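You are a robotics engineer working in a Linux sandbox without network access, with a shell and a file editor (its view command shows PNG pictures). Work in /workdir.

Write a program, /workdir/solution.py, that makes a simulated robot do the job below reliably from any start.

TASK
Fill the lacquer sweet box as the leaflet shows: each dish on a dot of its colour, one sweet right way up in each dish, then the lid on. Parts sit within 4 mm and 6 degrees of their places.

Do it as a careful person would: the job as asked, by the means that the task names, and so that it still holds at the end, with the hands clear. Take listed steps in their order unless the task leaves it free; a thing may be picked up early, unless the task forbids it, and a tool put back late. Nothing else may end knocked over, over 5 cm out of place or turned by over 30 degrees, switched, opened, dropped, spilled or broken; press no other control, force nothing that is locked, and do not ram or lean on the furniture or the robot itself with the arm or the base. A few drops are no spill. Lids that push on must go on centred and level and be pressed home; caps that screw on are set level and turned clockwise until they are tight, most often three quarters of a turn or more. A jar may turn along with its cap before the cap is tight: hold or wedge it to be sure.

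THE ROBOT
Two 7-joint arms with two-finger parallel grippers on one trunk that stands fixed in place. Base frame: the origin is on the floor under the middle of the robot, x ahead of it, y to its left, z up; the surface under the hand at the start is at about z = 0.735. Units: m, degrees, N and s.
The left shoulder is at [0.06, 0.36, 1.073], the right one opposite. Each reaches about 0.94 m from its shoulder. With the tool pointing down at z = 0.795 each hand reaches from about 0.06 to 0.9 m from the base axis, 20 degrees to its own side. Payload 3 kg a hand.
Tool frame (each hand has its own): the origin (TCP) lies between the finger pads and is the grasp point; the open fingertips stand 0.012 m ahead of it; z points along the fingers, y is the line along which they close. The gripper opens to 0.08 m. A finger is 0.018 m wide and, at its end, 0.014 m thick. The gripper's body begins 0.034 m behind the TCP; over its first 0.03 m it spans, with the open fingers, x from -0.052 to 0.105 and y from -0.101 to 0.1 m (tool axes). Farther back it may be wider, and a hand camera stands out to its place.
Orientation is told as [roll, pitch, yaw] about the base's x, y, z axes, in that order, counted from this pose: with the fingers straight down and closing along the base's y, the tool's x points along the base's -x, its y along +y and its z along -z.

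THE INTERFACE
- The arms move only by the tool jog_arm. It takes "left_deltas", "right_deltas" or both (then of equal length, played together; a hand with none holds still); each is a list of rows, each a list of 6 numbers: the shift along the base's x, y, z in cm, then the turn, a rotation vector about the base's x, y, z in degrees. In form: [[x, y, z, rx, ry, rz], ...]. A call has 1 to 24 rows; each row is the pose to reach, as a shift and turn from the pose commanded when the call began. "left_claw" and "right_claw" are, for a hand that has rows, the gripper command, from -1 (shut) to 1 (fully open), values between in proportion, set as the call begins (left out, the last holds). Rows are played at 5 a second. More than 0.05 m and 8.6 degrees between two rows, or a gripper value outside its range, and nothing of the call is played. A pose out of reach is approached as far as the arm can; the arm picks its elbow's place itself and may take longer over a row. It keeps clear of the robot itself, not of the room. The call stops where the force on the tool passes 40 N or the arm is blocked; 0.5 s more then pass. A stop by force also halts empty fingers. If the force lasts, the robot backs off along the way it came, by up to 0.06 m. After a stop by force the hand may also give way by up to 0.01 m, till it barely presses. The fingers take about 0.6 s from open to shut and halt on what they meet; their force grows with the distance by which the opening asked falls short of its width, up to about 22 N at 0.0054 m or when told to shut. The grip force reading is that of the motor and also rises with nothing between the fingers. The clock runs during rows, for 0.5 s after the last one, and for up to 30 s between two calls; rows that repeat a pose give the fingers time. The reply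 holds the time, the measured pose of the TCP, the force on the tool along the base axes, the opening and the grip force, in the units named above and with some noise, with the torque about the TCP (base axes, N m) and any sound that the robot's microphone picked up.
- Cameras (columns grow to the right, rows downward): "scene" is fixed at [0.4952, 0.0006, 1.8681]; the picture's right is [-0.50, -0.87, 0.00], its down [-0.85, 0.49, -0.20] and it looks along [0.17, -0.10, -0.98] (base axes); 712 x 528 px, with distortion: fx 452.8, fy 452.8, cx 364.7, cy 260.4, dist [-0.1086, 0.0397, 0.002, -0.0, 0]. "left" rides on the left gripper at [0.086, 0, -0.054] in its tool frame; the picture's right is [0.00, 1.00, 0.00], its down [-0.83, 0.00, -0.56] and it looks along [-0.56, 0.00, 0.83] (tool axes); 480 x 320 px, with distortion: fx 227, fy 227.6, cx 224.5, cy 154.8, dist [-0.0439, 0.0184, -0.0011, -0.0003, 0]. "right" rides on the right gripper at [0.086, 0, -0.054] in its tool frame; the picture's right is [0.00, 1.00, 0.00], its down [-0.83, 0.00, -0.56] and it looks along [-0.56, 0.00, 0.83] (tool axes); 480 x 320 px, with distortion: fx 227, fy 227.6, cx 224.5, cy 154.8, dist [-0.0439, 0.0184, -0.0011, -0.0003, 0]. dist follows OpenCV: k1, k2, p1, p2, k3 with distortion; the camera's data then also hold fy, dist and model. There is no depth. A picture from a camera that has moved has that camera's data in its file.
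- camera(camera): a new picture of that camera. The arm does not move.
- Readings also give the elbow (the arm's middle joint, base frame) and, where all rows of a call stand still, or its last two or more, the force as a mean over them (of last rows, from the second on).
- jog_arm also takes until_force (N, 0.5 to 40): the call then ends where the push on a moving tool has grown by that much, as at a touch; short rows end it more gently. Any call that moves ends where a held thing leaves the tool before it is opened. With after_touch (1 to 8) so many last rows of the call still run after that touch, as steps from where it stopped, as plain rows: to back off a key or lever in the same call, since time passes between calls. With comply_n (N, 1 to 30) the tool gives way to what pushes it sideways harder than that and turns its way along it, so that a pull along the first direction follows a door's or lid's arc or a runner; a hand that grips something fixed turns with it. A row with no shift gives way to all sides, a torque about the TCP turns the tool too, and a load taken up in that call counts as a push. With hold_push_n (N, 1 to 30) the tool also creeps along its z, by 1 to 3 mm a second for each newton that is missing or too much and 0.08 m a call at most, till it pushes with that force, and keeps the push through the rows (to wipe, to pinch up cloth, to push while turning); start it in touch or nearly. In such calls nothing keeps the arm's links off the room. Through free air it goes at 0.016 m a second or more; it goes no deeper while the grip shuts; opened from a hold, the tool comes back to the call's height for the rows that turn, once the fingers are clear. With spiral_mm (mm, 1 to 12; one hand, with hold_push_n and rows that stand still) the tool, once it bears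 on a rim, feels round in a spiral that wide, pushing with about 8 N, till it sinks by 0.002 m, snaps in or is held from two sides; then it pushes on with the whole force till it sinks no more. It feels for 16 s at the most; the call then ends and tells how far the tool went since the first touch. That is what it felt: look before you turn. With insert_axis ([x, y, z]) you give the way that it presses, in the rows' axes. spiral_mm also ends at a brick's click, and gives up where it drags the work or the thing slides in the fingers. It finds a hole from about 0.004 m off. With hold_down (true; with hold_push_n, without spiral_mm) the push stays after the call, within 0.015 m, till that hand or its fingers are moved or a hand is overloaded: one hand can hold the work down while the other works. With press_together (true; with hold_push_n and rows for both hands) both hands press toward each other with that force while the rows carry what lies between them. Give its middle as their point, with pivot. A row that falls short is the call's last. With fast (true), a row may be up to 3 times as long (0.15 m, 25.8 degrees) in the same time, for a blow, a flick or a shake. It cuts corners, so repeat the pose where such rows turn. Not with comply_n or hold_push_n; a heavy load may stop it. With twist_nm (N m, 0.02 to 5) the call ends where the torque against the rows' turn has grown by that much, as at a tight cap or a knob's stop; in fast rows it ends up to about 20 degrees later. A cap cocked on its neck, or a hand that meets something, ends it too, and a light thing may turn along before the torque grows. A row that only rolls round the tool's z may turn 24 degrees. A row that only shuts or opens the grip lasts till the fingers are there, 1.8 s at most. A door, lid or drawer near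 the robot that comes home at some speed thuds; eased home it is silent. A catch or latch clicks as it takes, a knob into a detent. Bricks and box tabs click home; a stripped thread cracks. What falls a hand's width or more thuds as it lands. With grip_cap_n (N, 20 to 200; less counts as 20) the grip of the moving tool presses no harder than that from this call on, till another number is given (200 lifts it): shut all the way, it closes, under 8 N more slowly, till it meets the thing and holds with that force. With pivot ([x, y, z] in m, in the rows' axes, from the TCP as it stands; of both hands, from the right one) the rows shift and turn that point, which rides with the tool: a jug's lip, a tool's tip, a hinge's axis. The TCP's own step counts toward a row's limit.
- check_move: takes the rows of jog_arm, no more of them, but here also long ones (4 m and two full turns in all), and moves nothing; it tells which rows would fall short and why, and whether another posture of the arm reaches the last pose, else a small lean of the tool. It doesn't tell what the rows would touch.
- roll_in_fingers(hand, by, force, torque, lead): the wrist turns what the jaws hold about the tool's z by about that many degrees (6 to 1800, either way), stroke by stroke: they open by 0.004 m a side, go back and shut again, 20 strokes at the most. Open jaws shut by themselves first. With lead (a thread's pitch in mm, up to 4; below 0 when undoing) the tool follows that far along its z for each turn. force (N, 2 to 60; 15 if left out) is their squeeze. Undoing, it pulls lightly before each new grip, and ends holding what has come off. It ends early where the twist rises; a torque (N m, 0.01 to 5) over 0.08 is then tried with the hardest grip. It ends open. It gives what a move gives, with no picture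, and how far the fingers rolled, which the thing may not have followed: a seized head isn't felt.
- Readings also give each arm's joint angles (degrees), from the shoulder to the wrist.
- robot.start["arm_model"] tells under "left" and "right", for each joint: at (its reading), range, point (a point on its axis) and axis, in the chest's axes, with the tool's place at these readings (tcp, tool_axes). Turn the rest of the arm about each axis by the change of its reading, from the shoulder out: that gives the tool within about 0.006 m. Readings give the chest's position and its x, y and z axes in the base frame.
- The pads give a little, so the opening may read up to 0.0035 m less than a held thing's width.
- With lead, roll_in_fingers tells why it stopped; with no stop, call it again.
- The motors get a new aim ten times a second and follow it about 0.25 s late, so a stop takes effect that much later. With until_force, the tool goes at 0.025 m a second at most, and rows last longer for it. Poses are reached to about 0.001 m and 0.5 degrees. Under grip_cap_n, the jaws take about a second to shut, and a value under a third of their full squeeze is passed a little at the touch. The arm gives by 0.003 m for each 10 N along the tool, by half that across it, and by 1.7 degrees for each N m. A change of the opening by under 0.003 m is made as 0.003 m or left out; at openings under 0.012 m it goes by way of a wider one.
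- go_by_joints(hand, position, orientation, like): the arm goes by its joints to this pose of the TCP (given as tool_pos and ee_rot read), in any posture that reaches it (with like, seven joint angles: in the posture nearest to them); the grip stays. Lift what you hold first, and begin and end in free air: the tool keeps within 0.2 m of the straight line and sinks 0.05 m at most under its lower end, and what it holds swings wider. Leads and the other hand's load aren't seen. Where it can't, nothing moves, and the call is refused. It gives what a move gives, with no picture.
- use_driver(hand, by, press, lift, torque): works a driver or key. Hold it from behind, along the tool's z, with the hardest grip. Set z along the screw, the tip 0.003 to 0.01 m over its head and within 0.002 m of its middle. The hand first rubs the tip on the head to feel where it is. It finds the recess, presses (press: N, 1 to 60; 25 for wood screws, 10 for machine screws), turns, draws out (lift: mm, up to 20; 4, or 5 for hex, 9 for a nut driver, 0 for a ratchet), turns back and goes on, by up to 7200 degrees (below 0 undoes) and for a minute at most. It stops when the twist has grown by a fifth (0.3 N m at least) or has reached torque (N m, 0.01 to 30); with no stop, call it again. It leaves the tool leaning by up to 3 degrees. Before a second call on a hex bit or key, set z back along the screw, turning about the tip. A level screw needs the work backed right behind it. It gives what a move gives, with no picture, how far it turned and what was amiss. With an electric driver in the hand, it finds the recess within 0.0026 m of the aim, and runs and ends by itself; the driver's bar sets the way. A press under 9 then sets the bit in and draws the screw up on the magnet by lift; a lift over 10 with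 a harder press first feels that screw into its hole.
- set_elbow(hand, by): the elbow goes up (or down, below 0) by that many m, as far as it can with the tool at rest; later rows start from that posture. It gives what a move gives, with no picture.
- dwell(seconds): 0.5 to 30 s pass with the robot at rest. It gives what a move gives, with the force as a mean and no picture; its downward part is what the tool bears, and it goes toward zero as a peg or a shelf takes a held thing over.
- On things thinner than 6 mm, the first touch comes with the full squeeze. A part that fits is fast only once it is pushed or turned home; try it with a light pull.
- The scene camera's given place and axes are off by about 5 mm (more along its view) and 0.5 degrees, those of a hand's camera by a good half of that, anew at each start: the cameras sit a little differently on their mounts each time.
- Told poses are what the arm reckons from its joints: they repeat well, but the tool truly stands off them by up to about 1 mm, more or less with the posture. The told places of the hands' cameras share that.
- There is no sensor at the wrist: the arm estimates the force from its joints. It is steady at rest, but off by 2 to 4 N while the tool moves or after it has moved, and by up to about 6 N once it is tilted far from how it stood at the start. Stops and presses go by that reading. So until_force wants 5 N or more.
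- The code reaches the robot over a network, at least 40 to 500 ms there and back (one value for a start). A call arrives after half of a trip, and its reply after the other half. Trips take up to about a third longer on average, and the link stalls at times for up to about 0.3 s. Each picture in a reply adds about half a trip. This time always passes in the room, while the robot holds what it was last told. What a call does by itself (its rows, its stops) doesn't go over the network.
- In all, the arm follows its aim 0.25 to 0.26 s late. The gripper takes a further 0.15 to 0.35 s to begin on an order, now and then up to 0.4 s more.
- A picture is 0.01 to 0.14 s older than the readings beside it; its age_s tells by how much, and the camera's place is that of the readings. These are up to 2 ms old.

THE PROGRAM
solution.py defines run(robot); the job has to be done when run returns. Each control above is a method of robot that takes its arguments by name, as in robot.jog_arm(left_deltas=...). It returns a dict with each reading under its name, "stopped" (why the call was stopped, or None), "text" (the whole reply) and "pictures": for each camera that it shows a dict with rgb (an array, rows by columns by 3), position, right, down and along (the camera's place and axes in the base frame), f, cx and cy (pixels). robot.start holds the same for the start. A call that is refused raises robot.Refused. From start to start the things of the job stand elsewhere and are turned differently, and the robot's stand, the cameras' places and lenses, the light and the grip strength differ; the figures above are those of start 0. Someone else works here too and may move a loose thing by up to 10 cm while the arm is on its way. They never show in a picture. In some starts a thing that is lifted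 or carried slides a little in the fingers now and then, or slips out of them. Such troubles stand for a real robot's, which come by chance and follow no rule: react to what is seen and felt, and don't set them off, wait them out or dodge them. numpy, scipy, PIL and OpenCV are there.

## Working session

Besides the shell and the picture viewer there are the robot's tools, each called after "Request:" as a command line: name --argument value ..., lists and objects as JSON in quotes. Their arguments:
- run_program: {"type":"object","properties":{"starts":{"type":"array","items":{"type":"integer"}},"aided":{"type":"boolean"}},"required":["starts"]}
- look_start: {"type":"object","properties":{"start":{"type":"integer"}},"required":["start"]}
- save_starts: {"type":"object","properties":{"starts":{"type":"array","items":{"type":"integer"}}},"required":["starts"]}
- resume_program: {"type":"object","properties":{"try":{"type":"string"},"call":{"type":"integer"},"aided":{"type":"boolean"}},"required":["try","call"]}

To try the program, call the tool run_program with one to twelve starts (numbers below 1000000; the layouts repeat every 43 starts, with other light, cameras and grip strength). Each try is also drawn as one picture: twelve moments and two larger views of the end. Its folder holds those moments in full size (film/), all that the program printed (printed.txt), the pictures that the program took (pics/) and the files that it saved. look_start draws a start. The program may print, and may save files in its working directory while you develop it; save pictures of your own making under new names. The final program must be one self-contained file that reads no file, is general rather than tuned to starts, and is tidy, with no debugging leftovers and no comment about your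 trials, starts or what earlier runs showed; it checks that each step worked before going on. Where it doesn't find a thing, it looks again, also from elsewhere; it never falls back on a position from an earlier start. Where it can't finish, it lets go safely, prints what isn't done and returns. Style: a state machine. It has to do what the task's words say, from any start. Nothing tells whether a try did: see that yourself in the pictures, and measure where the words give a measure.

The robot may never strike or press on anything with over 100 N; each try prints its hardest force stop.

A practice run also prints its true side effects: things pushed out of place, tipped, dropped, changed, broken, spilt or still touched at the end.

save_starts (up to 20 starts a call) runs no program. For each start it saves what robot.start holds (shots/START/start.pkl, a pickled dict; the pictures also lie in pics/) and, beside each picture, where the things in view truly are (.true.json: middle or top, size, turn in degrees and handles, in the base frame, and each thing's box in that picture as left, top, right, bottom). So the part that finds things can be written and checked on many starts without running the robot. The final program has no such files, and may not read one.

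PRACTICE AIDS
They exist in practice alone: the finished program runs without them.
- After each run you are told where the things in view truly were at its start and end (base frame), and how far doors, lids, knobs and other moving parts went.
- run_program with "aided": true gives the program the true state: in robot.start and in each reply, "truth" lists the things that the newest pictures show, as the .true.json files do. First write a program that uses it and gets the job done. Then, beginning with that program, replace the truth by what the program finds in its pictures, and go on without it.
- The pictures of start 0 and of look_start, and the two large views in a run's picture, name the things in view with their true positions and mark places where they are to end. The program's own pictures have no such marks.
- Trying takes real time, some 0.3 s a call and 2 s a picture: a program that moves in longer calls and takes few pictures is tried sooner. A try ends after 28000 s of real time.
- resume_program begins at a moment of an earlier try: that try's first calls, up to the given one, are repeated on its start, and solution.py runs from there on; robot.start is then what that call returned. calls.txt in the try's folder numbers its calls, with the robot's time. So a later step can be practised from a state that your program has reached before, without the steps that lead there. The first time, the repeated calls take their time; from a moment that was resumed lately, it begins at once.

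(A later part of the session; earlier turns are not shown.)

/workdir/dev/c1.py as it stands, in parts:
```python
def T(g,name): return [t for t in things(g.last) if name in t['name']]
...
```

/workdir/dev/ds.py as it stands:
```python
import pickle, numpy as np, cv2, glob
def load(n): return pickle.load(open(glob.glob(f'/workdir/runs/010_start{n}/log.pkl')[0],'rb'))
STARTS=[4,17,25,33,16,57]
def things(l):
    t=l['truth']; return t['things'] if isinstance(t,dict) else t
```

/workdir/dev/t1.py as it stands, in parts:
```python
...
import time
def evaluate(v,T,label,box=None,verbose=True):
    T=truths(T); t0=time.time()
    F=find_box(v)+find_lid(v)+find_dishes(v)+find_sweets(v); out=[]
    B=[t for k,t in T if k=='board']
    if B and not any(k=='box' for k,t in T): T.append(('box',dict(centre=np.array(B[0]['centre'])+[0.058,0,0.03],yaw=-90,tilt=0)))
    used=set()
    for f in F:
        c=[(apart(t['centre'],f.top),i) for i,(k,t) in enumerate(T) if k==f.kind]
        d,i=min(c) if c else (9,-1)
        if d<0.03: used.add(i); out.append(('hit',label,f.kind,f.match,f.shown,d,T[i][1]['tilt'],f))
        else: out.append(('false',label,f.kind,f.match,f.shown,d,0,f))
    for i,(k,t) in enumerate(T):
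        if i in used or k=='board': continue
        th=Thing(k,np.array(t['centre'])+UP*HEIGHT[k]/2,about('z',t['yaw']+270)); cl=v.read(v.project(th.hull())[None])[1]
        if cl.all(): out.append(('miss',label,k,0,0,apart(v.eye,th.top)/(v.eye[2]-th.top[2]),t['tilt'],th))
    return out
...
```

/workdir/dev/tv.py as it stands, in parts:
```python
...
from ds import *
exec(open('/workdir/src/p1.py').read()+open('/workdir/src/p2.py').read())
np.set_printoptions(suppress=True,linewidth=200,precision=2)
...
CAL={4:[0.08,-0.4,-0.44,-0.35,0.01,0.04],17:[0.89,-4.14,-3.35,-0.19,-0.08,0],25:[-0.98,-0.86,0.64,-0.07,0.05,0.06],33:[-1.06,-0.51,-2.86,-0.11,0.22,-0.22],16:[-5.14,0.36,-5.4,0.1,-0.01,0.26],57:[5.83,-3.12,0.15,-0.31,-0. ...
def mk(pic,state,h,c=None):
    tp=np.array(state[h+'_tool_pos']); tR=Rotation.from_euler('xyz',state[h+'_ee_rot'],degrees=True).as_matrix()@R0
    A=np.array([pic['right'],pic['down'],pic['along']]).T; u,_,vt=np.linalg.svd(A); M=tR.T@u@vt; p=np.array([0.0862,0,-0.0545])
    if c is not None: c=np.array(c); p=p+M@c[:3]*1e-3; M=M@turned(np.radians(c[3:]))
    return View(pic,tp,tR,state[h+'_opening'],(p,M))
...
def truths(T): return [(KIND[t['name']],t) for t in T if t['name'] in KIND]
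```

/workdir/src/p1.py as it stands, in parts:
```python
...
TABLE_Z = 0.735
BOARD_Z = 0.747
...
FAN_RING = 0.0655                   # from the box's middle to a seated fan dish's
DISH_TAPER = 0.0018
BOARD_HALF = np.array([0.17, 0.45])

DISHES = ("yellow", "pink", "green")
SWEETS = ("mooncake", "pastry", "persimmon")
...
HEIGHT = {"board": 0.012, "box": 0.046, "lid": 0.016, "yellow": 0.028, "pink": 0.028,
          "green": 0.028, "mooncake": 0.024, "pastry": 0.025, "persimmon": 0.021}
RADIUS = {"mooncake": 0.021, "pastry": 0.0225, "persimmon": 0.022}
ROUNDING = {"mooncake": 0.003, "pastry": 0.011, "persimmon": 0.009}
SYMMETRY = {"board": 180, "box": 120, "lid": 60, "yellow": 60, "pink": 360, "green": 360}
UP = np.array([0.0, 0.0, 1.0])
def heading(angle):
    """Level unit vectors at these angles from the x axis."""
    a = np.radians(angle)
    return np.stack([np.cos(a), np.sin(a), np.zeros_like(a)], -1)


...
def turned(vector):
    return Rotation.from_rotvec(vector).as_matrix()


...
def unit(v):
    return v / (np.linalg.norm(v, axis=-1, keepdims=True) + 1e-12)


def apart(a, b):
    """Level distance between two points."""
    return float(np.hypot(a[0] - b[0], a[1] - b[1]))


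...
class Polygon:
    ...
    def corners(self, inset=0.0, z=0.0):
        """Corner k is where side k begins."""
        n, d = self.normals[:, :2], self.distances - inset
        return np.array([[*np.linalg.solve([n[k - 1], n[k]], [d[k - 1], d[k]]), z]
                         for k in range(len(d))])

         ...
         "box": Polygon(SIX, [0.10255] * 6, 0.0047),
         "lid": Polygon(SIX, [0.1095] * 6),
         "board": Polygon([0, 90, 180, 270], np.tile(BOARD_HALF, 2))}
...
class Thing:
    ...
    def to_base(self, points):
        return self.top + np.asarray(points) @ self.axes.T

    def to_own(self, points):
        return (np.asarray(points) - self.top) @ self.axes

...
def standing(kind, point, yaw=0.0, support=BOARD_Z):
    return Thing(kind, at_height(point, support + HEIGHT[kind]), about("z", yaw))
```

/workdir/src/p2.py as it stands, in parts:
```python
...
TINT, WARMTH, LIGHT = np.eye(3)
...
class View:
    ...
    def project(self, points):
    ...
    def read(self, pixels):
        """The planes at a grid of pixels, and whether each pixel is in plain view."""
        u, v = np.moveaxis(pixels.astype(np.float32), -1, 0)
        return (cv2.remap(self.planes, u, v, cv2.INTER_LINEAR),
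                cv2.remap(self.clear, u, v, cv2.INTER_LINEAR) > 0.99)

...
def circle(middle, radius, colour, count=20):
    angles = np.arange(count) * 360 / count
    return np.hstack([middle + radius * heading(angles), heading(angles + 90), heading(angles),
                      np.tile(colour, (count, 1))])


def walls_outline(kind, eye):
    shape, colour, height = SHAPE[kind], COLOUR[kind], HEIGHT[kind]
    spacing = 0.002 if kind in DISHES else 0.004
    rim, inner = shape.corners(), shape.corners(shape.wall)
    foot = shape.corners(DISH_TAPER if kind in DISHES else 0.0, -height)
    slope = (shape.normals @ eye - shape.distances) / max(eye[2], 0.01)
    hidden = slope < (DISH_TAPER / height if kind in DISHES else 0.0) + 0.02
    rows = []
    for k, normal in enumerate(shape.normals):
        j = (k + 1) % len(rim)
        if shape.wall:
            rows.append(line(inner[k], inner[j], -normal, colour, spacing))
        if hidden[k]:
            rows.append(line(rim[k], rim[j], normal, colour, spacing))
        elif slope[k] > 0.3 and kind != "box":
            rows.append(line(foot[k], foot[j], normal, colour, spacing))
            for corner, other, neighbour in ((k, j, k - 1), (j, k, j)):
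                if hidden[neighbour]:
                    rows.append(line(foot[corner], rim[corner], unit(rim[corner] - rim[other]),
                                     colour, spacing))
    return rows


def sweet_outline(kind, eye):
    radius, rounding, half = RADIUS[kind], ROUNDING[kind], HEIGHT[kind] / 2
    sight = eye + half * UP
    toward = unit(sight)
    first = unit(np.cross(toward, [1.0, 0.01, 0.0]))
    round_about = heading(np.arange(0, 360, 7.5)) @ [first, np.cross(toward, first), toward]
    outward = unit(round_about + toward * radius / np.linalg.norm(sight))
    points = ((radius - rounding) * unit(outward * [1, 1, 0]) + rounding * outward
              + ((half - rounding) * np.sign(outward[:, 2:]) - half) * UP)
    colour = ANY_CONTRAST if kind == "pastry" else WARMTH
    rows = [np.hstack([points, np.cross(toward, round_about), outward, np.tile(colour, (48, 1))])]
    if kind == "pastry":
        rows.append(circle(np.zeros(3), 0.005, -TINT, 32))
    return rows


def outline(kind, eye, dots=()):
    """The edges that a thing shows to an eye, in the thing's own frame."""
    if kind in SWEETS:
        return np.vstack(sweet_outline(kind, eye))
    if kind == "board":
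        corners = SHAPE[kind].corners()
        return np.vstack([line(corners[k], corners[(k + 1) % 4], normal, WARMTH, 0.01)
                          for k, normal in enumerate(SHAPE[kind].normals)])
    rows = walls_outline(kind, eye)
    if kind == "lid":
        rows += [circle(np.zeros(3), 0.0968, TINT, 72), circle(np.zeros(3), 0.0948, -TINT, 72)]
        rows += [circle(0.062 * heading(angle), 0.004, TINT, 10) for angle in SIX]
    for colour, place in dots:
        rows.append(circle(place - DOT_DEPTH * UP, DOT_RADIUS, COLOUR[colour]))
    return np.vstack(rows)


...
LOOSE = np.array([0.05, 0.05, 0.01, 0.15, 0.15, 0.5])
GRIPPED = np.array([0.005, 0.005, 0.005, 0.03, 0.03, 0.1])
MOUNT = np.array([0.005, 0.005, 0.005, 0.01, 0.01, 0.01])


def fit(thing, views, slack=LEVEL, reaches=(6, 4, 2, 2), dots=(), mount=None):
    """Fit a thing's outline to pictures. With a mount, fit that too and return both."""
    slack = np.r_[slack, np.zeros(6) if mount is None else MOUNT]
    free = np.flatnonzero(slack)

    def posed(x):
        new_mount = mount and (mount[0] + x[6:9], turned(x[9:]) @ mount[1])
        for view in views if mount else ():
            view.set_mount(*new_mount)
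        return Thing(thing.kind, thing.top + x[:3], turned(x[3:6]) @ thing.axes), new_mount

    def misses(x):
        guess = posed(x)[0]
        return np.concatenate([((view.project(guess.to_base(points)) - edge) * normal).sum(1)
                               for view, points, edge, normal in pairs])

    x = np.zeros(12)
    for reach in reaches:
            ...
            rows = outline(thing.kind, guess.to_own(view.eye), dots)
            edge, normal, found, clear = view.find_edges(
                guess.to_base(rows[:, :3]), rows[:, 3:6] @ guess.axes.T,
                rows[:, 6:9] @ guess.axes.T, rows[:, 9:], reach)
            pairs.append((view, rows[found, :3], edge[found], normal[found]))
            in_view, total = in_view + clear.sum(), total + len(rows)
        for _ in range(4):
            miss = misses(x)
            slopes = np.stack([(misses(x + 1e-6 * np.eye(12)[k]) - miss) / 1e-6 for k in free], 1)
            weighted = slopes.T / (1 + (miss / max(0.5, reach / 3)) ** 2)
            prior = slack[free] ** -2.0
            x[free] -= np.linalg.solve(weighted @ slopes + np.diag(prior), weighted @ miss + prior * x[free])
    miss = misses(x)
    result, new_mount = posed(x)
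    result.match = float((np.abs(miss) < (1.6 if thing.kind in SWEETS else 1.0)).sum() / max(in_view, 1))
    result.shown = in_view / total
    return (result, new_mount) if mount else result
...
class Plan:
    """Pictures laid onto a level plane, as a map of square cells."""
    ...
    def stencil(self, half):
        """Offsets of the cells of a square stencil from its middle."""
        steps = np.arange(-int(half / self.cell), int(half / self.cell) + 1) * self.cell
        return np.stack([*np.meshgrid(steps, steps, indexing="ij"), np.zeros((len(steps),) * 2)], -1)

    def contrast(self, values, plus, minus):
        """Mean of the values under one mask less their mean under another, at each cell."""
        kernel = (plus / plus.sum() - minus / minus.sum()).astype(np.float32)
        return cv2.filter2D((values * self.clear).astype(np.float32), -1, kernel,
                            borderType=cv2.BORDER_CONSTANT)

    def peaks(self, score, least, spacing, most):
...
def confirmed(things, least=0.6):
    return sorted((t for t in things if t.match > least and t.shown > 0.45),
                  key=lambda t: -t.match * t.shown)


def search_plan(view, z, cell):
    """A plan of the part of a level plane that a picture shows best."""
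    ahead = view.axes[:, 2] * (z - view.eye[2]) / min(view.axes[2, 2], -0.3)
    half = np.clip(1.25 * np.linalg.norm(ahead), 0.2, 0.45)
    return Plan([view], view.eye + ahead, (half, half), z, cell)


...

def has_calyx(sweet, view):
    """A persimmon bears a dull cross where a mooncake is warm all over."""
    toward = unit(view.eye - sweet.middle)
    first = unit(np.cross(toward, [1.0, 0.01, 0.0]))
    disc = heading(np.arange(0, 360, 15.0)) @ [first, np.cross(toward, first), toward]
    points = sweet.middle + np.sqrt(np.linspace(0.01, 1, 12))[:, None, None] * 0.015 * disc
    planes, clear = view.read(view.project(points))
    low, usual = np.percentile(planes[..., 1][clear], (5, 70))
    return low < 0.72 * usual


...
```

```bash
cd /workdir/dev; cat > t2.py <<'E'
from tv import *
import json
rows={}
def add(v,T):
    for k,t in truths(T):
        if k not in SWEETS: continue
        th=Thing(k,np.array(t['centre'])+UP*HEIGHT[k]/2)
        toward=unit(v.eye-th.middle); first=unit(np.cross(toward,[1,.01,0])); disc=heading(np.arange(0,360,15.))@[first,np.cross(toward,first),toward]
        if toward[2]<0.65: continue
        P,c=v.read(v.project(th.middle+np.sqrt(np.linspace(.01,1,12))[:,None,None]*0.014*disc))
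        Q,c2=v.read(v.project(th.middle+np.linspace(0.034,0.04,3)[:,None,None]*disc))
        if not c.all() or not c2.all(): continue
        P=P.reshape(-1,3); hue=P[:,0]/(P[:,2]+3); Q=Q.reshape(-1,3)
        rows.setdefault(k,[]).append([*np.percentile(P[:,1],[5,50]),*np.percentile(hue,[10,50,95]),np.percentile(hue,95)-np.median(hue),np.median(P[:,2]),np.percentile(P[:,2],5)/np.median(P[:,2]),np.percentile(P[:,1],5)/np.percentile(P[:,1],70),np.percentile(Q[:,1],70),np.median(Q[:,0]/(Q[:,2]+3))])
for st in STARTS[:5]:
    for i,l in enumerate(load(st)):
        if l['cam']=='right' and l['tag']!='heldsweet': add(mk(l['pic'],l['state'],'right',CAL[st]),things(l))
for st in range(45):
    S=pickle.load(open(f'/workdir/shots/{st}/start.pkl','rb'))
    for h in('left','right'): add(mk(S['pictures'][h],S,h),json.load(open(glob.glob(f'/workdir/shots/{st}/pics/*{h}*.true.json')[0]))['things'])
print('warm5 warm50 hue10 hue50 hue95 dhue light l5/l50 w5/w70 ringwarm ringhue')
for k in rows: print(k,len(rows[k])); print(np.percentile(rows[k],[0,3,50,97,100],axis=0))
out=[]
for st,i in((17,14),(25,13)):
    l=load(st)[i]; v=mk(l['pic'],l['state'],'right',CAL[st]); t=[t for k,t in truths(things(l)) if k=='lid'][0]; print(t)
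    th=fit(standing('lid',t['centre'],t['yaw']+90),[v]); print(th.top,th.yaw,th.match)
    pl=Plan([v],th.top,(0.135,0.135),0.763,0.0003); uv=v.project(pl.points).astype(np.float32)
    im=cv2.remap(l['pic']['rgb'],uv[...,0],uv[...,1],cv2.INTER_CUBIC)[...,::-1].copy()
    for p in th.to_base(outline('lid',th.to_own(v.eye))[:,:3]):
        p=v.eye+(p-v.eye)*(0.763-v.eye[2])/(p[2]-v.eye[2]); q=(p-pl.points[0,0])/0.0003; cv2.circle(im,(int(round(q[1])),int(round(q[0]))),1,(255,255,0),-1)
    out.append(im[:900,:900])
cv2.imwrite('/tmp/a.png',np.hstack(out))
E
python3 t2.py
```

```text
warm5 warm50 hue10 hue50 hue95 dhue light l5/l50 w5/w70 ringwarm ringhue
mooncake 134
[[43.94 52.02 -0.67 -0.58 -0.51  0.05 21.39  0.44  0.67 -9.22 -0.13]
 [47.89 55.78 -0.65 -0.57 -0.49  0.05 25.55  0.54  0.78  2.74 -0.09]
 [60.84 65.25 -0.57 -0.5  -0.42  0.08 33.03  0.83  0.91 34.78 -0.04]
 [66.97 71.94 -0.43 -0.37 -0.28  0.12 43.04  0.92  0.95 41.43  0.13]
 [68.23 73.47 -0.33 -0.28 -0.19  0.26 45.98  0.93  0.95 42.6   0.16]]
pastry 139
[[ 3.37  9.18 -2.22 -0.01  0.03  0.02 40.56  0.48  0.15 -7.1  -0.1 ]
 [ 5.56 11.31 -1.75  0.    0.05  0.03 44.58  0.52  0.33 -5.24 -0.09]
 [18.23 22.96 -0.44  0.08  0.14  0.05 59.19  0.64  0.73 34.98 -0.03]
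 [25.86 31.12  0.02  0.2   0.28  0.17 72.02  0.75  0.87 42.06  0.11]
 [28.18 32.09  0.08  0.22  0.32  0.22 72.89  0.85  0.88 43.8   0.15]]
persimmon 50
[[25.   44.16 -0.7  -0.53 -0.21  0.14 25.15  0.38  0.41 18.96 -0.09]
 [26.29 44.61 -0.65 -0.47 -0.18  0.16 26.26  0.41  0.48 25.2  -0.09]
 [36.15 53.44 -0.52 -0.38 -0.08  0.29 40.95  0.57  0.63 35.56 -0.05]
 [44.06 58.19 -0.36 -0.23  0.04  0.42 51.87  0.67  0.77 40.09  0.09]
 [45.4  61.82 -0.29 -0.15  0.09  0.48 52.4   0.7   0.79 43.27  0.13]]
{'name': 'lacquer lid', 'centre': [0.692, -0.585, 0.768], 'size': [0.253, 0.219, 0.043], 'yaw': -90.0, 'tilt': 0, 'foot_top_z': [0.747, 0.79]}
[ 0.69 -0.58  0.76] 0.027651652215058203 0.47330960854092524
{'name': 'lacquer lid', 'centre': [0.709, -0.558, 0.768], 'size': [0.253, 0.219, 0.043], 'yaw': 88.0, 'tilt': 0, 'foot_top_z': [0.747, 0.79]}
[ 0.71 -0.56  0.76] 178.78433727370899 0.3951367781155015
```

View /tmp/a.png

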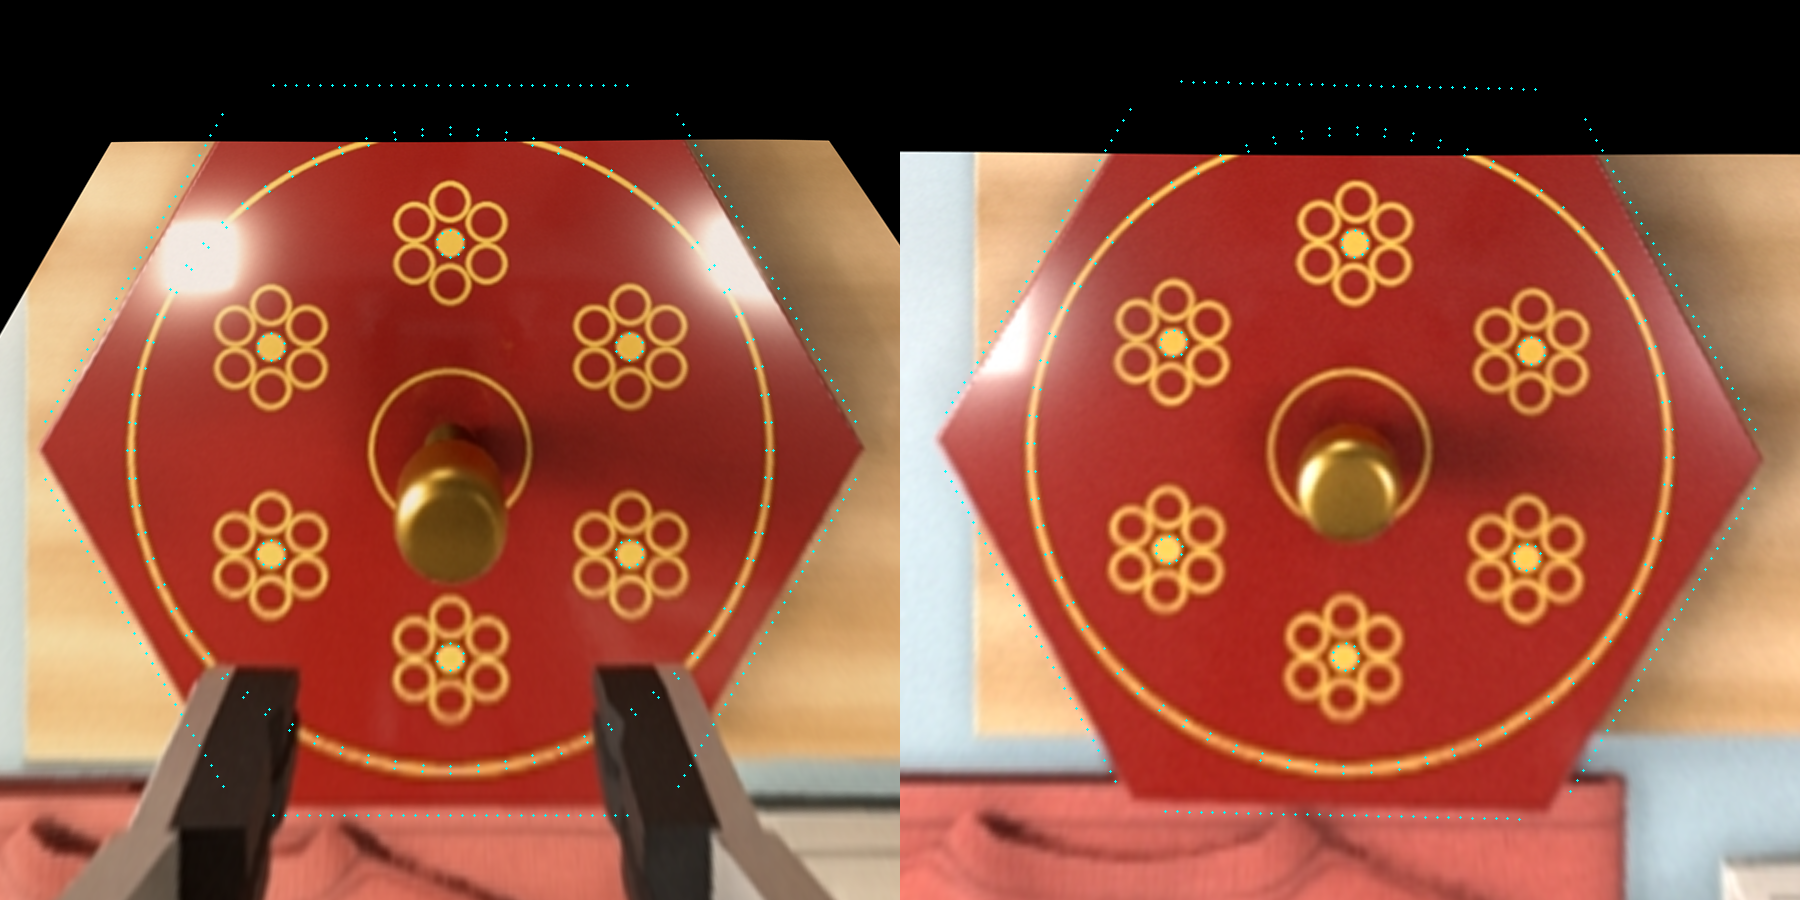

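```bash
cd /workdir; python3 - <<'E'
s=open('src/p1.py').read()
s=s.replace("DISH_TAPER = 0.0018\n","")
s=s.replace('''SYMMETRY =''','''TAPER = {"box": 0.0, "lid": -0.0023, "yellow": 0.0018, "pink": 0.0018, "green": 0.0018}
SYMMETRY =''').replace("[0.1095] * 6","[0.1072] * 6")
open('src/p1.py','w').write(s)
s=open('src/p2.py').read()
s=s.replace("shape.corners(DISH_TAPER if kind in DISHES else 0.0, -height)","shape.corners(TAPER[kind], -height)")
s=s.replace("(DISH_TAPER / height if kind in DISHES else 0.0) + 0.02","TAPER[kind] / height + 0.02")
s=s.replace("heading(angle), 0.004, TINT","heading(angle), 0.0043, TINT")
s=s.replace('''ANY_CONTRAST if kind == "pastry" else WARMTH''','''ANY_CONTRAST if kind == "pastry" else WARMTH - 0.5 * TINT''')
s=s.replace("slack = np.r_[slack, np.zeros(6) if mount is None else MOUNT]","slack = np.r_[slack, np.zeros(6) if mount is None else MOUNT, BLUR]")
s=s.replace("turned(x[9:]) @","turned(x[9:12]) @")
s=s.replace('''for view, points, edge, normal in pairs])

    x = np.zeros(12)''','''for view, points, edge, normal in pairs]) + x[12]

    x = np.zeros(13)''').replace("np.eye(12)[k]","np.eye(13)[k]")
s=s.replace('''0.01, 0.01, 0.01])
''','''0.01, 0.01, 0.01])
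BLUR = 0.3      # pixels by which blur may widen all coloured areas
''')
open('src/p2.py','w').write(s)
E
cd dev; cat > t3.py <<'E'
from tv import *
D={k:[] for k in SWEETS}
for st in STARTS[:5]:
    for i,l in enumerate(load(st)):
        if l['cam']!='right' or l['tag']!='sweet': continue
        v=mk(l['pic'],l['state'],'right',CAL[st])
        for k,t in truths(things(l)):
            if k in SWEETS and t['tilt']==0 and apart(t['centre'],v.tcp)<0.12 and apart(t['centre'],v.eye)<1.0*(v.eye[2]-0.76): D[k].append((v,np.array(t['centre'])))
for k in SWEETS:
    r0,q0=RADIUS[k],ROUNDING[k]
    for r,q in product(r0+np.array([-0.001,-0.0005,0]),{'mooncake':[0.001,0.003,0.005],'pastry':[0.008,0.010,0.012],'persimmon':[0.007,0.009,0.0105]}[k]):
        RADIUS[k],ROUNDING[k]=r,q; o=[]
        for v,c in D[k]:
            sup=BOARD_Z if c[2]>0.753 else TABLE_Z
            f=fit(standing(k,c,support=sup),[v]); g=fit(f,[v],np.array([.05,.05,.01,0,0,0]),(2,2))
            if f.shown>0.9: o.append([f.match,(f.top-c)@unit((v.eye-c)*[1,1,0])*1e3,apart(f.top,c)*1e3,(g.top[2]-f.top[2])*1e3])
        print(k,round(r,4),q,len(o),np.mean(o,0),np.std(o,0))
    RADIUS[k],ROUNDING[k]=r0,q0
E
python3 t3.py
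```

```text
mooncake 0.02 0.001 37 [0.68 0.41 0.72 1.37] [0.16 0.58 0.37 2.31]
mooncake 0.02 0.003 37 [0.44 0.34 0.69 4.75] [0.21 0.53 0.36 2.05]
mooncake 0.02 0.005 37 [0.15 0.12 0.9  7.43] [0.17 0.65 0.86 2.42]
mooncake 0.0205 0.001 37 [ 0.76  0.37  0.72 -0.8 ] [0.09 0.62 0.43 1.95]
mooncake 0.0205 0.003 37 [0.75 0.27 0.65 2.38] [0.12 0.57 0.36 1.58]
mooncake 0.0205 0.005 37 [0.39 0.19 0.62 5.33] [0.24 0.51 0.3  1.39]
mooncake 0.021 0.001 37 [ 0.73  0.43  0.82 -2.79] [0.13 0.77 0.51 1.97]
mooncake 0.021 0.003 37 [ 0.85  0.18  0.62 -0.1 ] [0.08 0.56 0.36 1.28]
mooncake 0.021 0.005 37 [0.7  0.09 0.57 2.82] [0.18 0.51 0.3  0.86]
pastry 0.0215 0.008 28 [0.71 0.51 0.75 0.35] [0.11 0.47 0.32 2.51]
pastry 0.0215 0.01 28 [0.74 0.73 0.92 0.82] [0.1  0.6  0.47 1.37]
pastry 0.0215 0.012 28 [ 0.69 -0.33  0.56  3.54] [0.06 0.32 0.29 3.  ]
pastry 0.022 0.008 28 [ 0.68  0.05  0.54 -0.56] [0.1  0.46 0.29 2.85]
pastry 0.022 0.01 28 [ 0.75  0.73  0.87 -1.  ] [0.1  0.5  0.43 1.62]
pastry 0.022 0.012 28 [0.76 0.23 0.58 1.46] [0.08 0.49 0.37 1.9 ]
pastry 0.0225 0.008 28 [ 0.62 -0.25  0.51 -1.28] [0.08 0.36 0.32 1.77]
pastry 0.0225 0.01 28 [ 0.69  0.22  0.53 -1.31] [0.1  0.41 0.33 2.96]
pastry 0.0225 0.012 28 [ 0.75  0.58  0.76 -1.12] [0.09 0.46 0.38 1.29]
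persimmon 0.021 0.007 8 [0.59 0.39 0.46 3.17] [0.26 0.2  0.18 1.75]
persimmon 0.021 0.009 8 [ 0.23 -0.06  0.52  5.79] [0.24 0.36 0.26 2.  ]
persimmon 0.021 0.0105 8 [ 0.22 -0.48  1.21  7.44] [0.18 0.96 0.54 2.13]
persimmon 0.0215 0.007 8 [0.8  0.55 0.6  0.47] [0.09 0.19 0.2  1.48]
persimmon 0.0215 0.009 8 [0.55 0.02 0.3  3.03] [0.32 0.23 0.17 1.35]
persimmon 0.0215 0.0105 8 [ 0.36 -0.35  0.71  4.74] [0.22 0.51 0.25 1.68]
persimmon 0.022 0.007 8 [ 0.78  0.74  0.8  -1.83] [0.08 0.31 0.3  1.24]
persimmon 0.022 0.009 8 [0.82 0.25 0.37 0.53] [0.1  0.2  0.15 0.92]
persimmon 0.022 0.0105 8 [ 0.7  -0.06  0.48  2.41] [0.12 0.46 0.24 1.27]
```

```bash
cd /workdir; python3 - <<'E'
s=open('src/p1.py').read()
s=s.replace('"pastry": 0.0225, "persimmon": 0.022}','"pastry": 0.0222, "persimmon": 0.022}').replace('"pastry": 0.011,','"pastry": 0.0115,')
open('src/p1.py','w').write(s)
s=open('src/p2.py').read()
i=s.index('def has_calyx')
s=s[:i]+'''def sweet_kind(middle, view):
    """Tell by its colours which sweet, if any, lies at this place."""
    points = middle + np.sqrt(np.linspace(0.01, 1, 12))[:, None, None] * 0.015 * across(view.eye - middle, 24)
    planes, clear = view.read(view.project(points))
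    if clear.mean() < 0.7:
        return None
    tint, warmth, light = planes[clear].T
    hue = tint / (light + 3)
    if 6 < np.median(warmth) < 36 and -0.1 < np.median(hue) < 0.35 and np.percentile(hue, 2) < -0.3:
        return "pastry"
    if np.median(warmth) > 42 and -0.8 < np.median(hue) < -0.1:
        calyx = (np.percentile(hue, 95) - np.median(hue)
                 - np.percentile(warmth, 5) / np.percentile(warmth, 70))
        return "persimmon" if calyx > -0.62 else "mooncake"
    return None


def find_sweets(view, support=BOARD_Z):
    plan = search_plan(view, support + 0.014, 0.002)
    radius = np.linalg.norm(plan.stencil(0.038), axis=-1)
    hue = plan.tint / (plan.light + 3)
    orange = np.clip((plan.warmth - 12 * hue - 42) / 12, 0, 1) * (hue > -0.9) * (hue < 0.1)
    score = plan.contrast(orange, radius < 0.02, (radius > 0.03) & (radius < 0.038))
    guesses = [standing("persimmon", plan.points[cell], support=support)
               for cell in plan.peaks(score, 0.25, 0.035, 12)]
    plan = search_plan(view, support + HEIGHT["pastry"], 0.0015)
    radius = np.linalg.norm(plan.stencil(0.015), axis=-1)
    ring = (radius > 0.008) & (radius < 0.015)
    red = np.clip(-plan.tint / (plan.light + 3), 0, 1)
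    score = plan.contrast(red, radius < 0.004, ring)
    score -= 4 * cv2.filter2D(red, -1, ring.astype(np.float32) / ring.sum())
    guesses += [standing("pastry", plan.points[cell], support=support)
                for cell in plan.peaks(score, 0.3, 0.035, 8)]
    found = []
    for guess in guesses:
        sweet = fit(guess, [view], ROUND, (10, 6, 3))
        kind = sweet_kind(sweet.middle, view)
        if kind and (kind == "pastry") == (guess.kind == "pastry"):
            found.append(fit(Thing(kind, sweet.top), [view], ROUND, (4, 3, 2)))
    return confirmed(found, 0.4)
'''
s=s.replace('''    toward = unit(sight)
    first = unit(np.cross(toward, [1.0, 0.01, 0.0]))
    round_about = heading(np.arange(0, 360, 7.5)) @ [first, np.cross(toward, first), toward]
''','''    toward, round_about = unit(sight), across(sight, 48)
''')
s=s.replace('''def sweet_outline''','''def across(sight, count):
    """A ring of unit vectors square to a line of sight."""
    toward = unit(sight)
    first = unit(np.cross(toward, [1.0, 0.01, 0.0]))
    return heading(np.arange(count) * 360 / count) @ [first, np.cross(toward, first), toward]


def sweet_outline''')
s=s.replace("GRIPPED =","ROUND = np.array([0.05, 0.05, 0.003, 0.0, 0.0, 0.0])\nGRIPPED =")
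open('src/p2.py','w').write(s)
s=open('dev/t1.py').read()
s=s.replace("    used=set()\n","""    used=set()
    bb=BOX.get(label[0] if sys.argv[1]=='shots' else ('d',label[0]))
    if not any(k=='box' for k,t in T): T.append(('box',dict(centre=np.r_[bb,0.77],yaw=-90,tilt=0)))
    F=[f for f in F if f.kind not in SWEETS or (-0.30<f.top[0]-bb[0]<0.13 and -0.62<f.top[1]-bb[1]<0.55 and not any(k in('lid','box') and apart(t['centre'],f.top)<0.115 for k,t in T))]
""").replace("def evaluate","""import json
BOX={('d',s):load(s)[0]['box'] for s in STARTS}
for s in range(45):
    for f in glob.glob(f'/workdir/shots/{s}/pics/*.true.json'):
        for t in json.load(open(f))['things']:
            if 'board' in t['name']: BOX[s]=np.array(t['centre'][:2])+[0.058,0]
            if 'lid' in t['name'] and s not in BOX: BOX[s]=np.array(t['centre'][:2])+[0.006,0.305]
def evaluate""")
open('dev/t1.py','w').write(s)
E
cd dev; (python3 t1.py ds > /tmp/o1 2>&1 &  python3 t1.py shots > /tmp/o2 2>&1; wait); cat /tmp/o1 /tmp/o2
```

```text
s/pic 1.3803697294659085
box hits 24 match pct [0.71 0.72 0.81 0.86] d mm [0.76 1.22 1.75]
   miss 0 []
   false 0 []
lid hits 22 match pct [0.45 0.55 0.57 0.63] d mm [0.78 2.02 2.29]
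   miss 1 [((4, 6), 0.7, 0)]
   false 0 []
yellow hits 18 match pct [0.73 0.73 0.86 0.92] d mm [0.62 0.87 1.41]
   miss 2 [((16, 30), 0.4, 0), ((16, 8), 0.5, 0)]
   false 0 []
pink hits 29 match pct [0.61 0.64 0.73 0.84] d mm [0.82 1.56 2.66]
   miss 2 [((4, 7), 0.7, 0), ((16, 33), 1.7, 0)]
   false 1 [((25, 7), 0.63, 0.56, [0.75, -0.18])]
green hits 45 match pct [0.63 0.66 0.75 0.86] d mm [0.67 1.49 2.27]
   miss 0 []
   false 0 []
mooncake hits 69 match pct [0.45 0.71 0.82 0.9 ] d mm [0.95 2.94 8.15]
   miss 1 [((25, 8), 1.0, 0)]
   false 4 [((57, 18), 0.54, 1.0, [0.52, -0.37]), ((57, 18), 0.44, 1.0, [0.53, -0.34]), ((57, 15), 0.42, 1.0, [0.53, -0.34]), ((57, 15), 0.42, 1.0, [0.53, -0.37])]
pastry hits 52 match pct [0.41 0.48 0.67 0.8 ] d mm [ 1.31  7.37 16.08]
   miss 6 [((57, 6), 0.1, 39), ((17, 33), 0.6, 41), ((4, 18), 0.8, 25), ((17, 30), 0.9, 41), ((57, 15), 2.4, 39), ((57, 18), 2.4, 39)]
   false 0 []
persimmon hits 21 match pct [0.49 0.54 0.59 0.75] d mm [ 1.5   3.35 19.33]
   miss 2 [((16, 24), 0.7, 43), ((16, 7), 0.7, 43)]
   false 6 [((25, 8), 0.58, 1.0, [0.56, -0.56]), ((4, 21), 0.66, 0.85, [0.63, -0.61]), ((16, 27), 0.74, 0.71, [0.48, -0.27]), ((16, 33), 0.42, 1.0, [0.72, 0.26]), ((17, 18), 0.58, 0.65, [0.53, -0.76]), ((33, 24), 0.44, 0.85, [0.43, -0.31])]
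s/pic 2.475077573458354
box hits 77 match pct [0.5  0.63 0.69 0.76] d mm [4.18 7.2  9.24]
   miss 0 []
   false 0 []
lid hits 40 match pct [0.46 0.51 0.55 0.61] d mm [ 4.25  8.22 21.33]
   miss 0 []
   false 0 []
yellow hits 34 match pct [0.62 0.66 0.71 0.76] d mm [3.86 6.04 7.51]
   miss 36 [((21, 'right'), 0.5, 0), ((18, 'right'), 0.6, 0), ((15, 'right'), 0.6, 0), ((37, 'right'), 0.6, 0), ((44, 'right'), 0.6, 0), ((12, 'right'), 0.6, 0), ((16, 'right'), 0.6, 0), ((24, 'right'), 0.7, 0)]
   false 0 []
pink hits 180 match pct [0.61 0.64 0.73 0.82] d mm [ 3.44  7.41 13.32]
   miss 18 [((32, 'left'), 0.6, 0), ((38, 'right'), 1.1, 0), ((24, 'right'), 1.2, 0), ((21, 'right'), 1.2, 0), ((18, 'right'), 1.5, 0), ((15, 'right'), 1.6, 0), ((23, 'right'), 1.6, 0), ((24, 'right'), 1.6, 0)]
   false 0 []
green hits 184 match pct [0.61 0.63 0.7  0.76] d mm [ 3.61  7.71 12.31]
   miss 18 [((17, 'left'), 0.4, 0), ((15, 'right'), 0.9, 0), ((12, 'left'), 0.9, 0), ((37, 'left'), 1.0, 0), ((21, 'right'), 1.0, 0), ((6, 'right'), 1.1, 0), ((30, 'left'), 1.1, 0), ((4, 'left'), 1.1, 0)]
   false 0 []
mooncake hits 97 match pct [0.68 0.79 0.88 0.92] d mm [ 3.6   6.85 11.74]
   miss 1 [((9, 'right'), 1.0, 31)]
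   false 1 [((20, 'right'), 0.81, 1.0, [0.62, -0.36])]
pastry hits 102 match pct [0.42 0.46 0.72 0.81] d mm [ 3.89  9.34 21.89]
   miss 2 [((6, 'right'), 0.3, 30), ((12, 'left'), 0.4, 33)]
   false 1 [((33, 'left'), 0.66, 0.59, [0.81, -0.11])]
persimmon hits 40 match pct [0.58 0.68 0.85 0.91] d mm [3.69 5.93 9.48]
   miss 1 [((20, 'right'), 0.8, 0)]
   false 21 [((9, 'right'), 0.73, 1.0, [0.57, -0.69]), ((7, 'right'), 0.54, 1.0, [0.74, 0.17]), ((4, 'right'), 0.5, 1.0, [0.72, 0.02]), ((5, 'left'), 0.5, 1.0, [0.82, 0.16]), ((27, 'left'), 0.5, 1.0, [0.82, 0.27]), ((1, 'left'), 0.46, 1.0, [0.72, 0.27])]
```

```bash
cd /workdir/dev; cat > t4.py <<'E'
from tv import *
out=[]
E=[('ds',o) for o in pickle.load(open('/tmp/ev_ds.pkl','rb'))]+[('sh',o) for o in pickle.load(open('/tmp/ev_shots.pkl','rb'))]
sel=[e for e in E if e[1][0]=='miss' and e[1][5]<0.95 and not (e[0]=='sh' and e[1][2]=='yellow' and e[1][5]>0.6)]+[e for e in E if e[1][0]=='false' and e[1][3]>0.5]
for src,o in sel[:40]:
    if src=='ds': l=load(o[1][0])[o[1][1]]; pic=l['pic']; v=mk(pic,l['state'],'right',CAL[o[1][0]])
    else: S=pickle.load(open(f'/workdir/shots/{o[1][0]}/start.pkl','rb')); pic=S['pictures'][o[1][1]]; v=mk(pic,S,o[1][1])
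    u=tuple(map(float,v.project(o[7]))); w=100 if o[2]!='lid' else 200
    a=cv2.resize(cv2.getRectSubPix(pic['rgb'],(w,w),u)[...,::-1],(180,180),interpolation=cv2.INTER_CUBIC)
    b=cv2.resize(cv2.cvtColor(np.clip(128+3*cv2.getRectSubPix(v.planes[...,0].copy(),(w,w),u),0,255).astype(np.uint8),8),(180,180))
    cv2.putText(b,f'{o[0]} {o[2]}',(2,12),0,0.45,(0,255,255),1); cv2.putText(b,f'{o[1]}',(2,175),0,0.45,(0,255,255),1); out.append(np.hstack([a,b]))
while len(out)%5: out.append(out[0]*0)
cv2.imwrite('/tmp/a.png',np.vstack([np.hstack(out[i:i+5]) for i in range(0,len(out),5)]))
E
python3 t4.py
```

```text
(no output)
```

View /tmp/a.png

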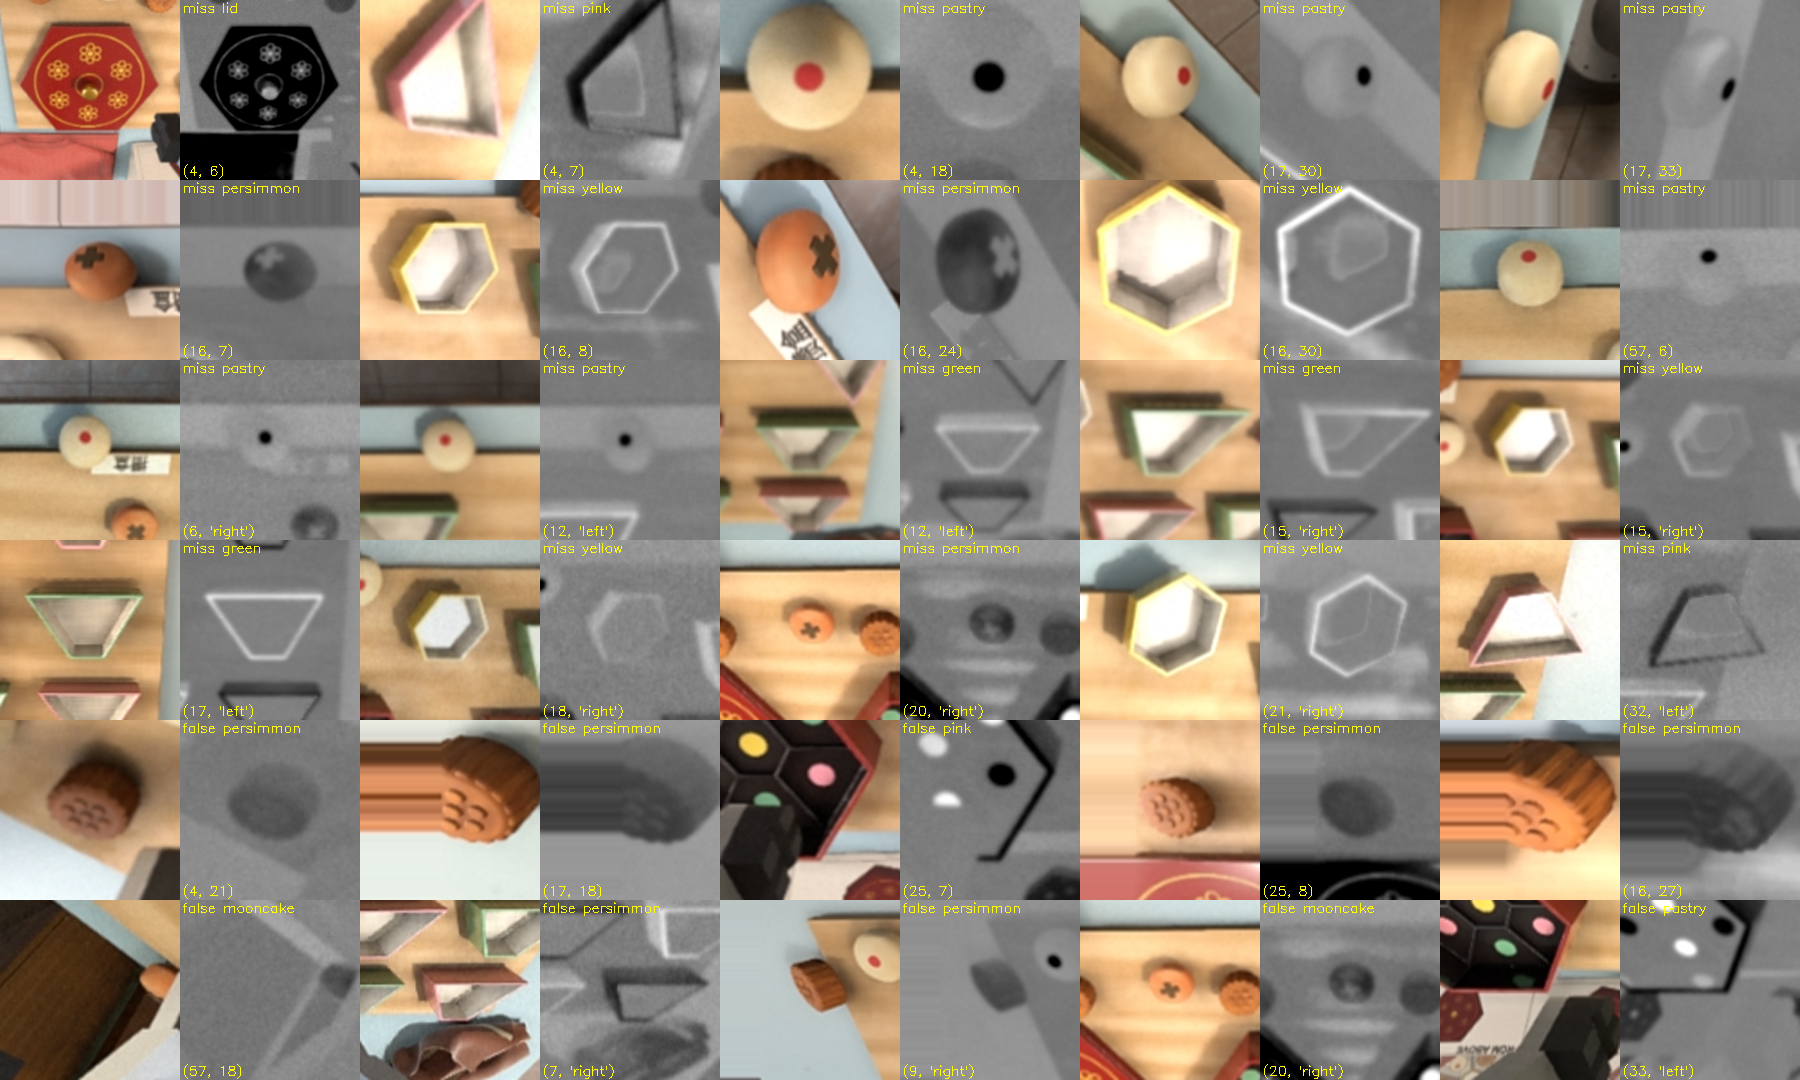

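```bash
cd /workdir/dev; cat > lay.py <<'E'
import json,glob,numpy as np
def layout(s):
    T=[]
    for f in glob.glob(f'/workdir/shots/{s}/pics/*.true.json'):
        for t in json.load(open(f))['things']:
            if not any(u['centre']==t['centre'] for u in T): T.append(t)
    B=[t for t in T if 'board' in t['name']]; X=[t for t in T if t['name']=='lacquer sweet box']
    b=np.array(B[0]['centre'][:2]) if B else np.array(X[0]['centre'][:2])-[0.058,0] if X else None
    return b,T
if __name__=='__main__':
    R=[]
    for s in range(43):
        b,T=layout(s)
        if b is None: print('no board',s); continue
        for t in T:
            if any(k in t['name'] for k in('moon','pastry','persim')):
                c=np.array(t['centre']); q=np.abs(c[:2]-b)-[0.17,0.45]
                if q.max()>-0.008: R.append((t['name'][:5],round(q.max()*1e3),round(q.min()*1e3),t['tilt'],round(c[2]*1e3)))
    for k in('moonc','white','dried'): print(k,[r[1:] if r[2]>-30 else (r[1],r[3],r[4]) for r in sorted(R) if r[0]==k])
    D=[(s,t['name'][:5],(np.array(t['centre'][:2])-layout(s)[0]).round(3).tolist(),t['yaw']) for s in range(43) for t in layout(s)[1] if layout(s)[0] is not None and ('lid' in t['name'] or t['name']=='lacquer sweet box')]
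    print(sorted(set((d[1],tuple(d[2]),d[3]) for d in D)))
    print(sorted(set(tuple(layout(s)[0]) for s in range(43) if layout(s)[0] is not None)))
E
python3 lay.py | sed 's/np.float64//g'
```

```text
no board 24
no board 27
no board 40
moonc [(-6, 0, 759), (-5, 0, 759), (-5, -14, 0, 759), (-4, 0, 759), (-3, 0, 759), (-2, 0, 759), (7, 36, 757), (7, 36, 757), (7, 36, 757), (8, 32, 756), (8, 31, 756), (8, 31, 756), (10, 27, 755), (10, 28, 755), (11, 26, 755), (11, 26, 755), (11, 26, 755), (11, 26, 755), (11, -14, 26, 755), (12, 25, 755), (12, 25, 755), (13, 23, 754), (13, 24, 754), (13, 24, 754), (13, -26, 24, 754), (13, -10, 24, 754), (13, 8, 22, 754), (13, 9, 21, 754), (14, 23, 754), (14, 23, 754), (15, 22, 754), (15, 22, 754), (15, 22, 754), (15, 22, 754), (15, 22, 754), (15, 22, 754), (16, 21, 754), (16, 21, 754), (16, -11, 22, 754), (17, 20, 754), (17, 20, 754), (17, 20, 753), (17, 20, 754), (17, 20, 754), (17, 20, 754), (17, 21, 754), (18, 20, 753), (18, 20, 753), (18, 6, 19, 753), (24, 0, 747), (31, 0, 747), (31, 0, 747), (32, 0, 747), (35, 0, 747), (39, 0, 747), (39, 0, 747), (44, 0, 747), (45, 0, 747), (57, 0, 747)]
white [(-7, 0, 759), (-6, 0, 759), (-5, 0, 759), (-3, 0, 759), (-3, 0, 759), (-2, 0, 759), (9, 41, 755), (9, 43, 756), (10, 38, 755), (10, 39, 755), (11, 33, 755), (11, 35, 755), (12, 30, 754), (12, 31, 754), (12, 30, 754), (12, 30, 754), (13, 29, 754), (14, 28, 754), (14, 27, 754), (14, 27, 754), (14, 28, 754), (14, 28, 754), (15, 26, 754), (15, 26, 754), (15, 26, 754), (15, 26, 754), (15, 26, 754), (16, 24, 753), (16, 24, 753), (16, 25, 753), (17, 23, 753), (17, 23, 753), (17, 23, 753), (17, 23, 753), (18, 23, 753), (18, 23, 753), (19, 22, 753), (19, 22, 753), (19, 22, 753), (20, 15, 0, 747), (28, 0, 747), (28, 13, 0, 747), (30, -18, 0, 747), (31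, 0, 747), (31, 0, 747), (31, -5, 0, 747), (34, 0, 747), (39, -8, 0, 747), (43, -4, 0, 747), (47, 0, 747), (49, -18, 0, 747), (51, 0, 747), (51, -19, 0, 747), (53, 0, 747)]
dried [(-8, 0, 757), (-7, 0, 757), (-4, 0, 757), (9, 43, 753), (10, 41, 753), (11, 35, 752), (11, 36, 752), (13, 30, 752), (15, 28, 751), (15, 27, 751), (15, 27, 751), (15, 27, 751), (16, 26, 751), (17, 25, 751), (17, 25, 751), (17, 25, 751)]
[('lacqu', (0.052, -0.305), -90.0), ('lacqu', (0.058, 0.0), -90.0), ('lacqu', (0.069, -0.328), 88.0)]
[((0.59), (-0.08)), ((0.6399999999999999), (-0.23)), ((0.6399999999999999), (-0.13)), ((0.64), (-0.28)), ((0.64), (-0.23)), ((0.64), (-0.18)), ((0.64), (-0.13)), ((0.64), (-0.08)), ((0.69), (-0.28)), ((0.69), (-0.23)), ((0.69), (-0.18)), ((0.69), (-0.13)), ((0.74), (-0.23)), ((0.74), (-0.18)), ((0.74), (-0.13))]
```

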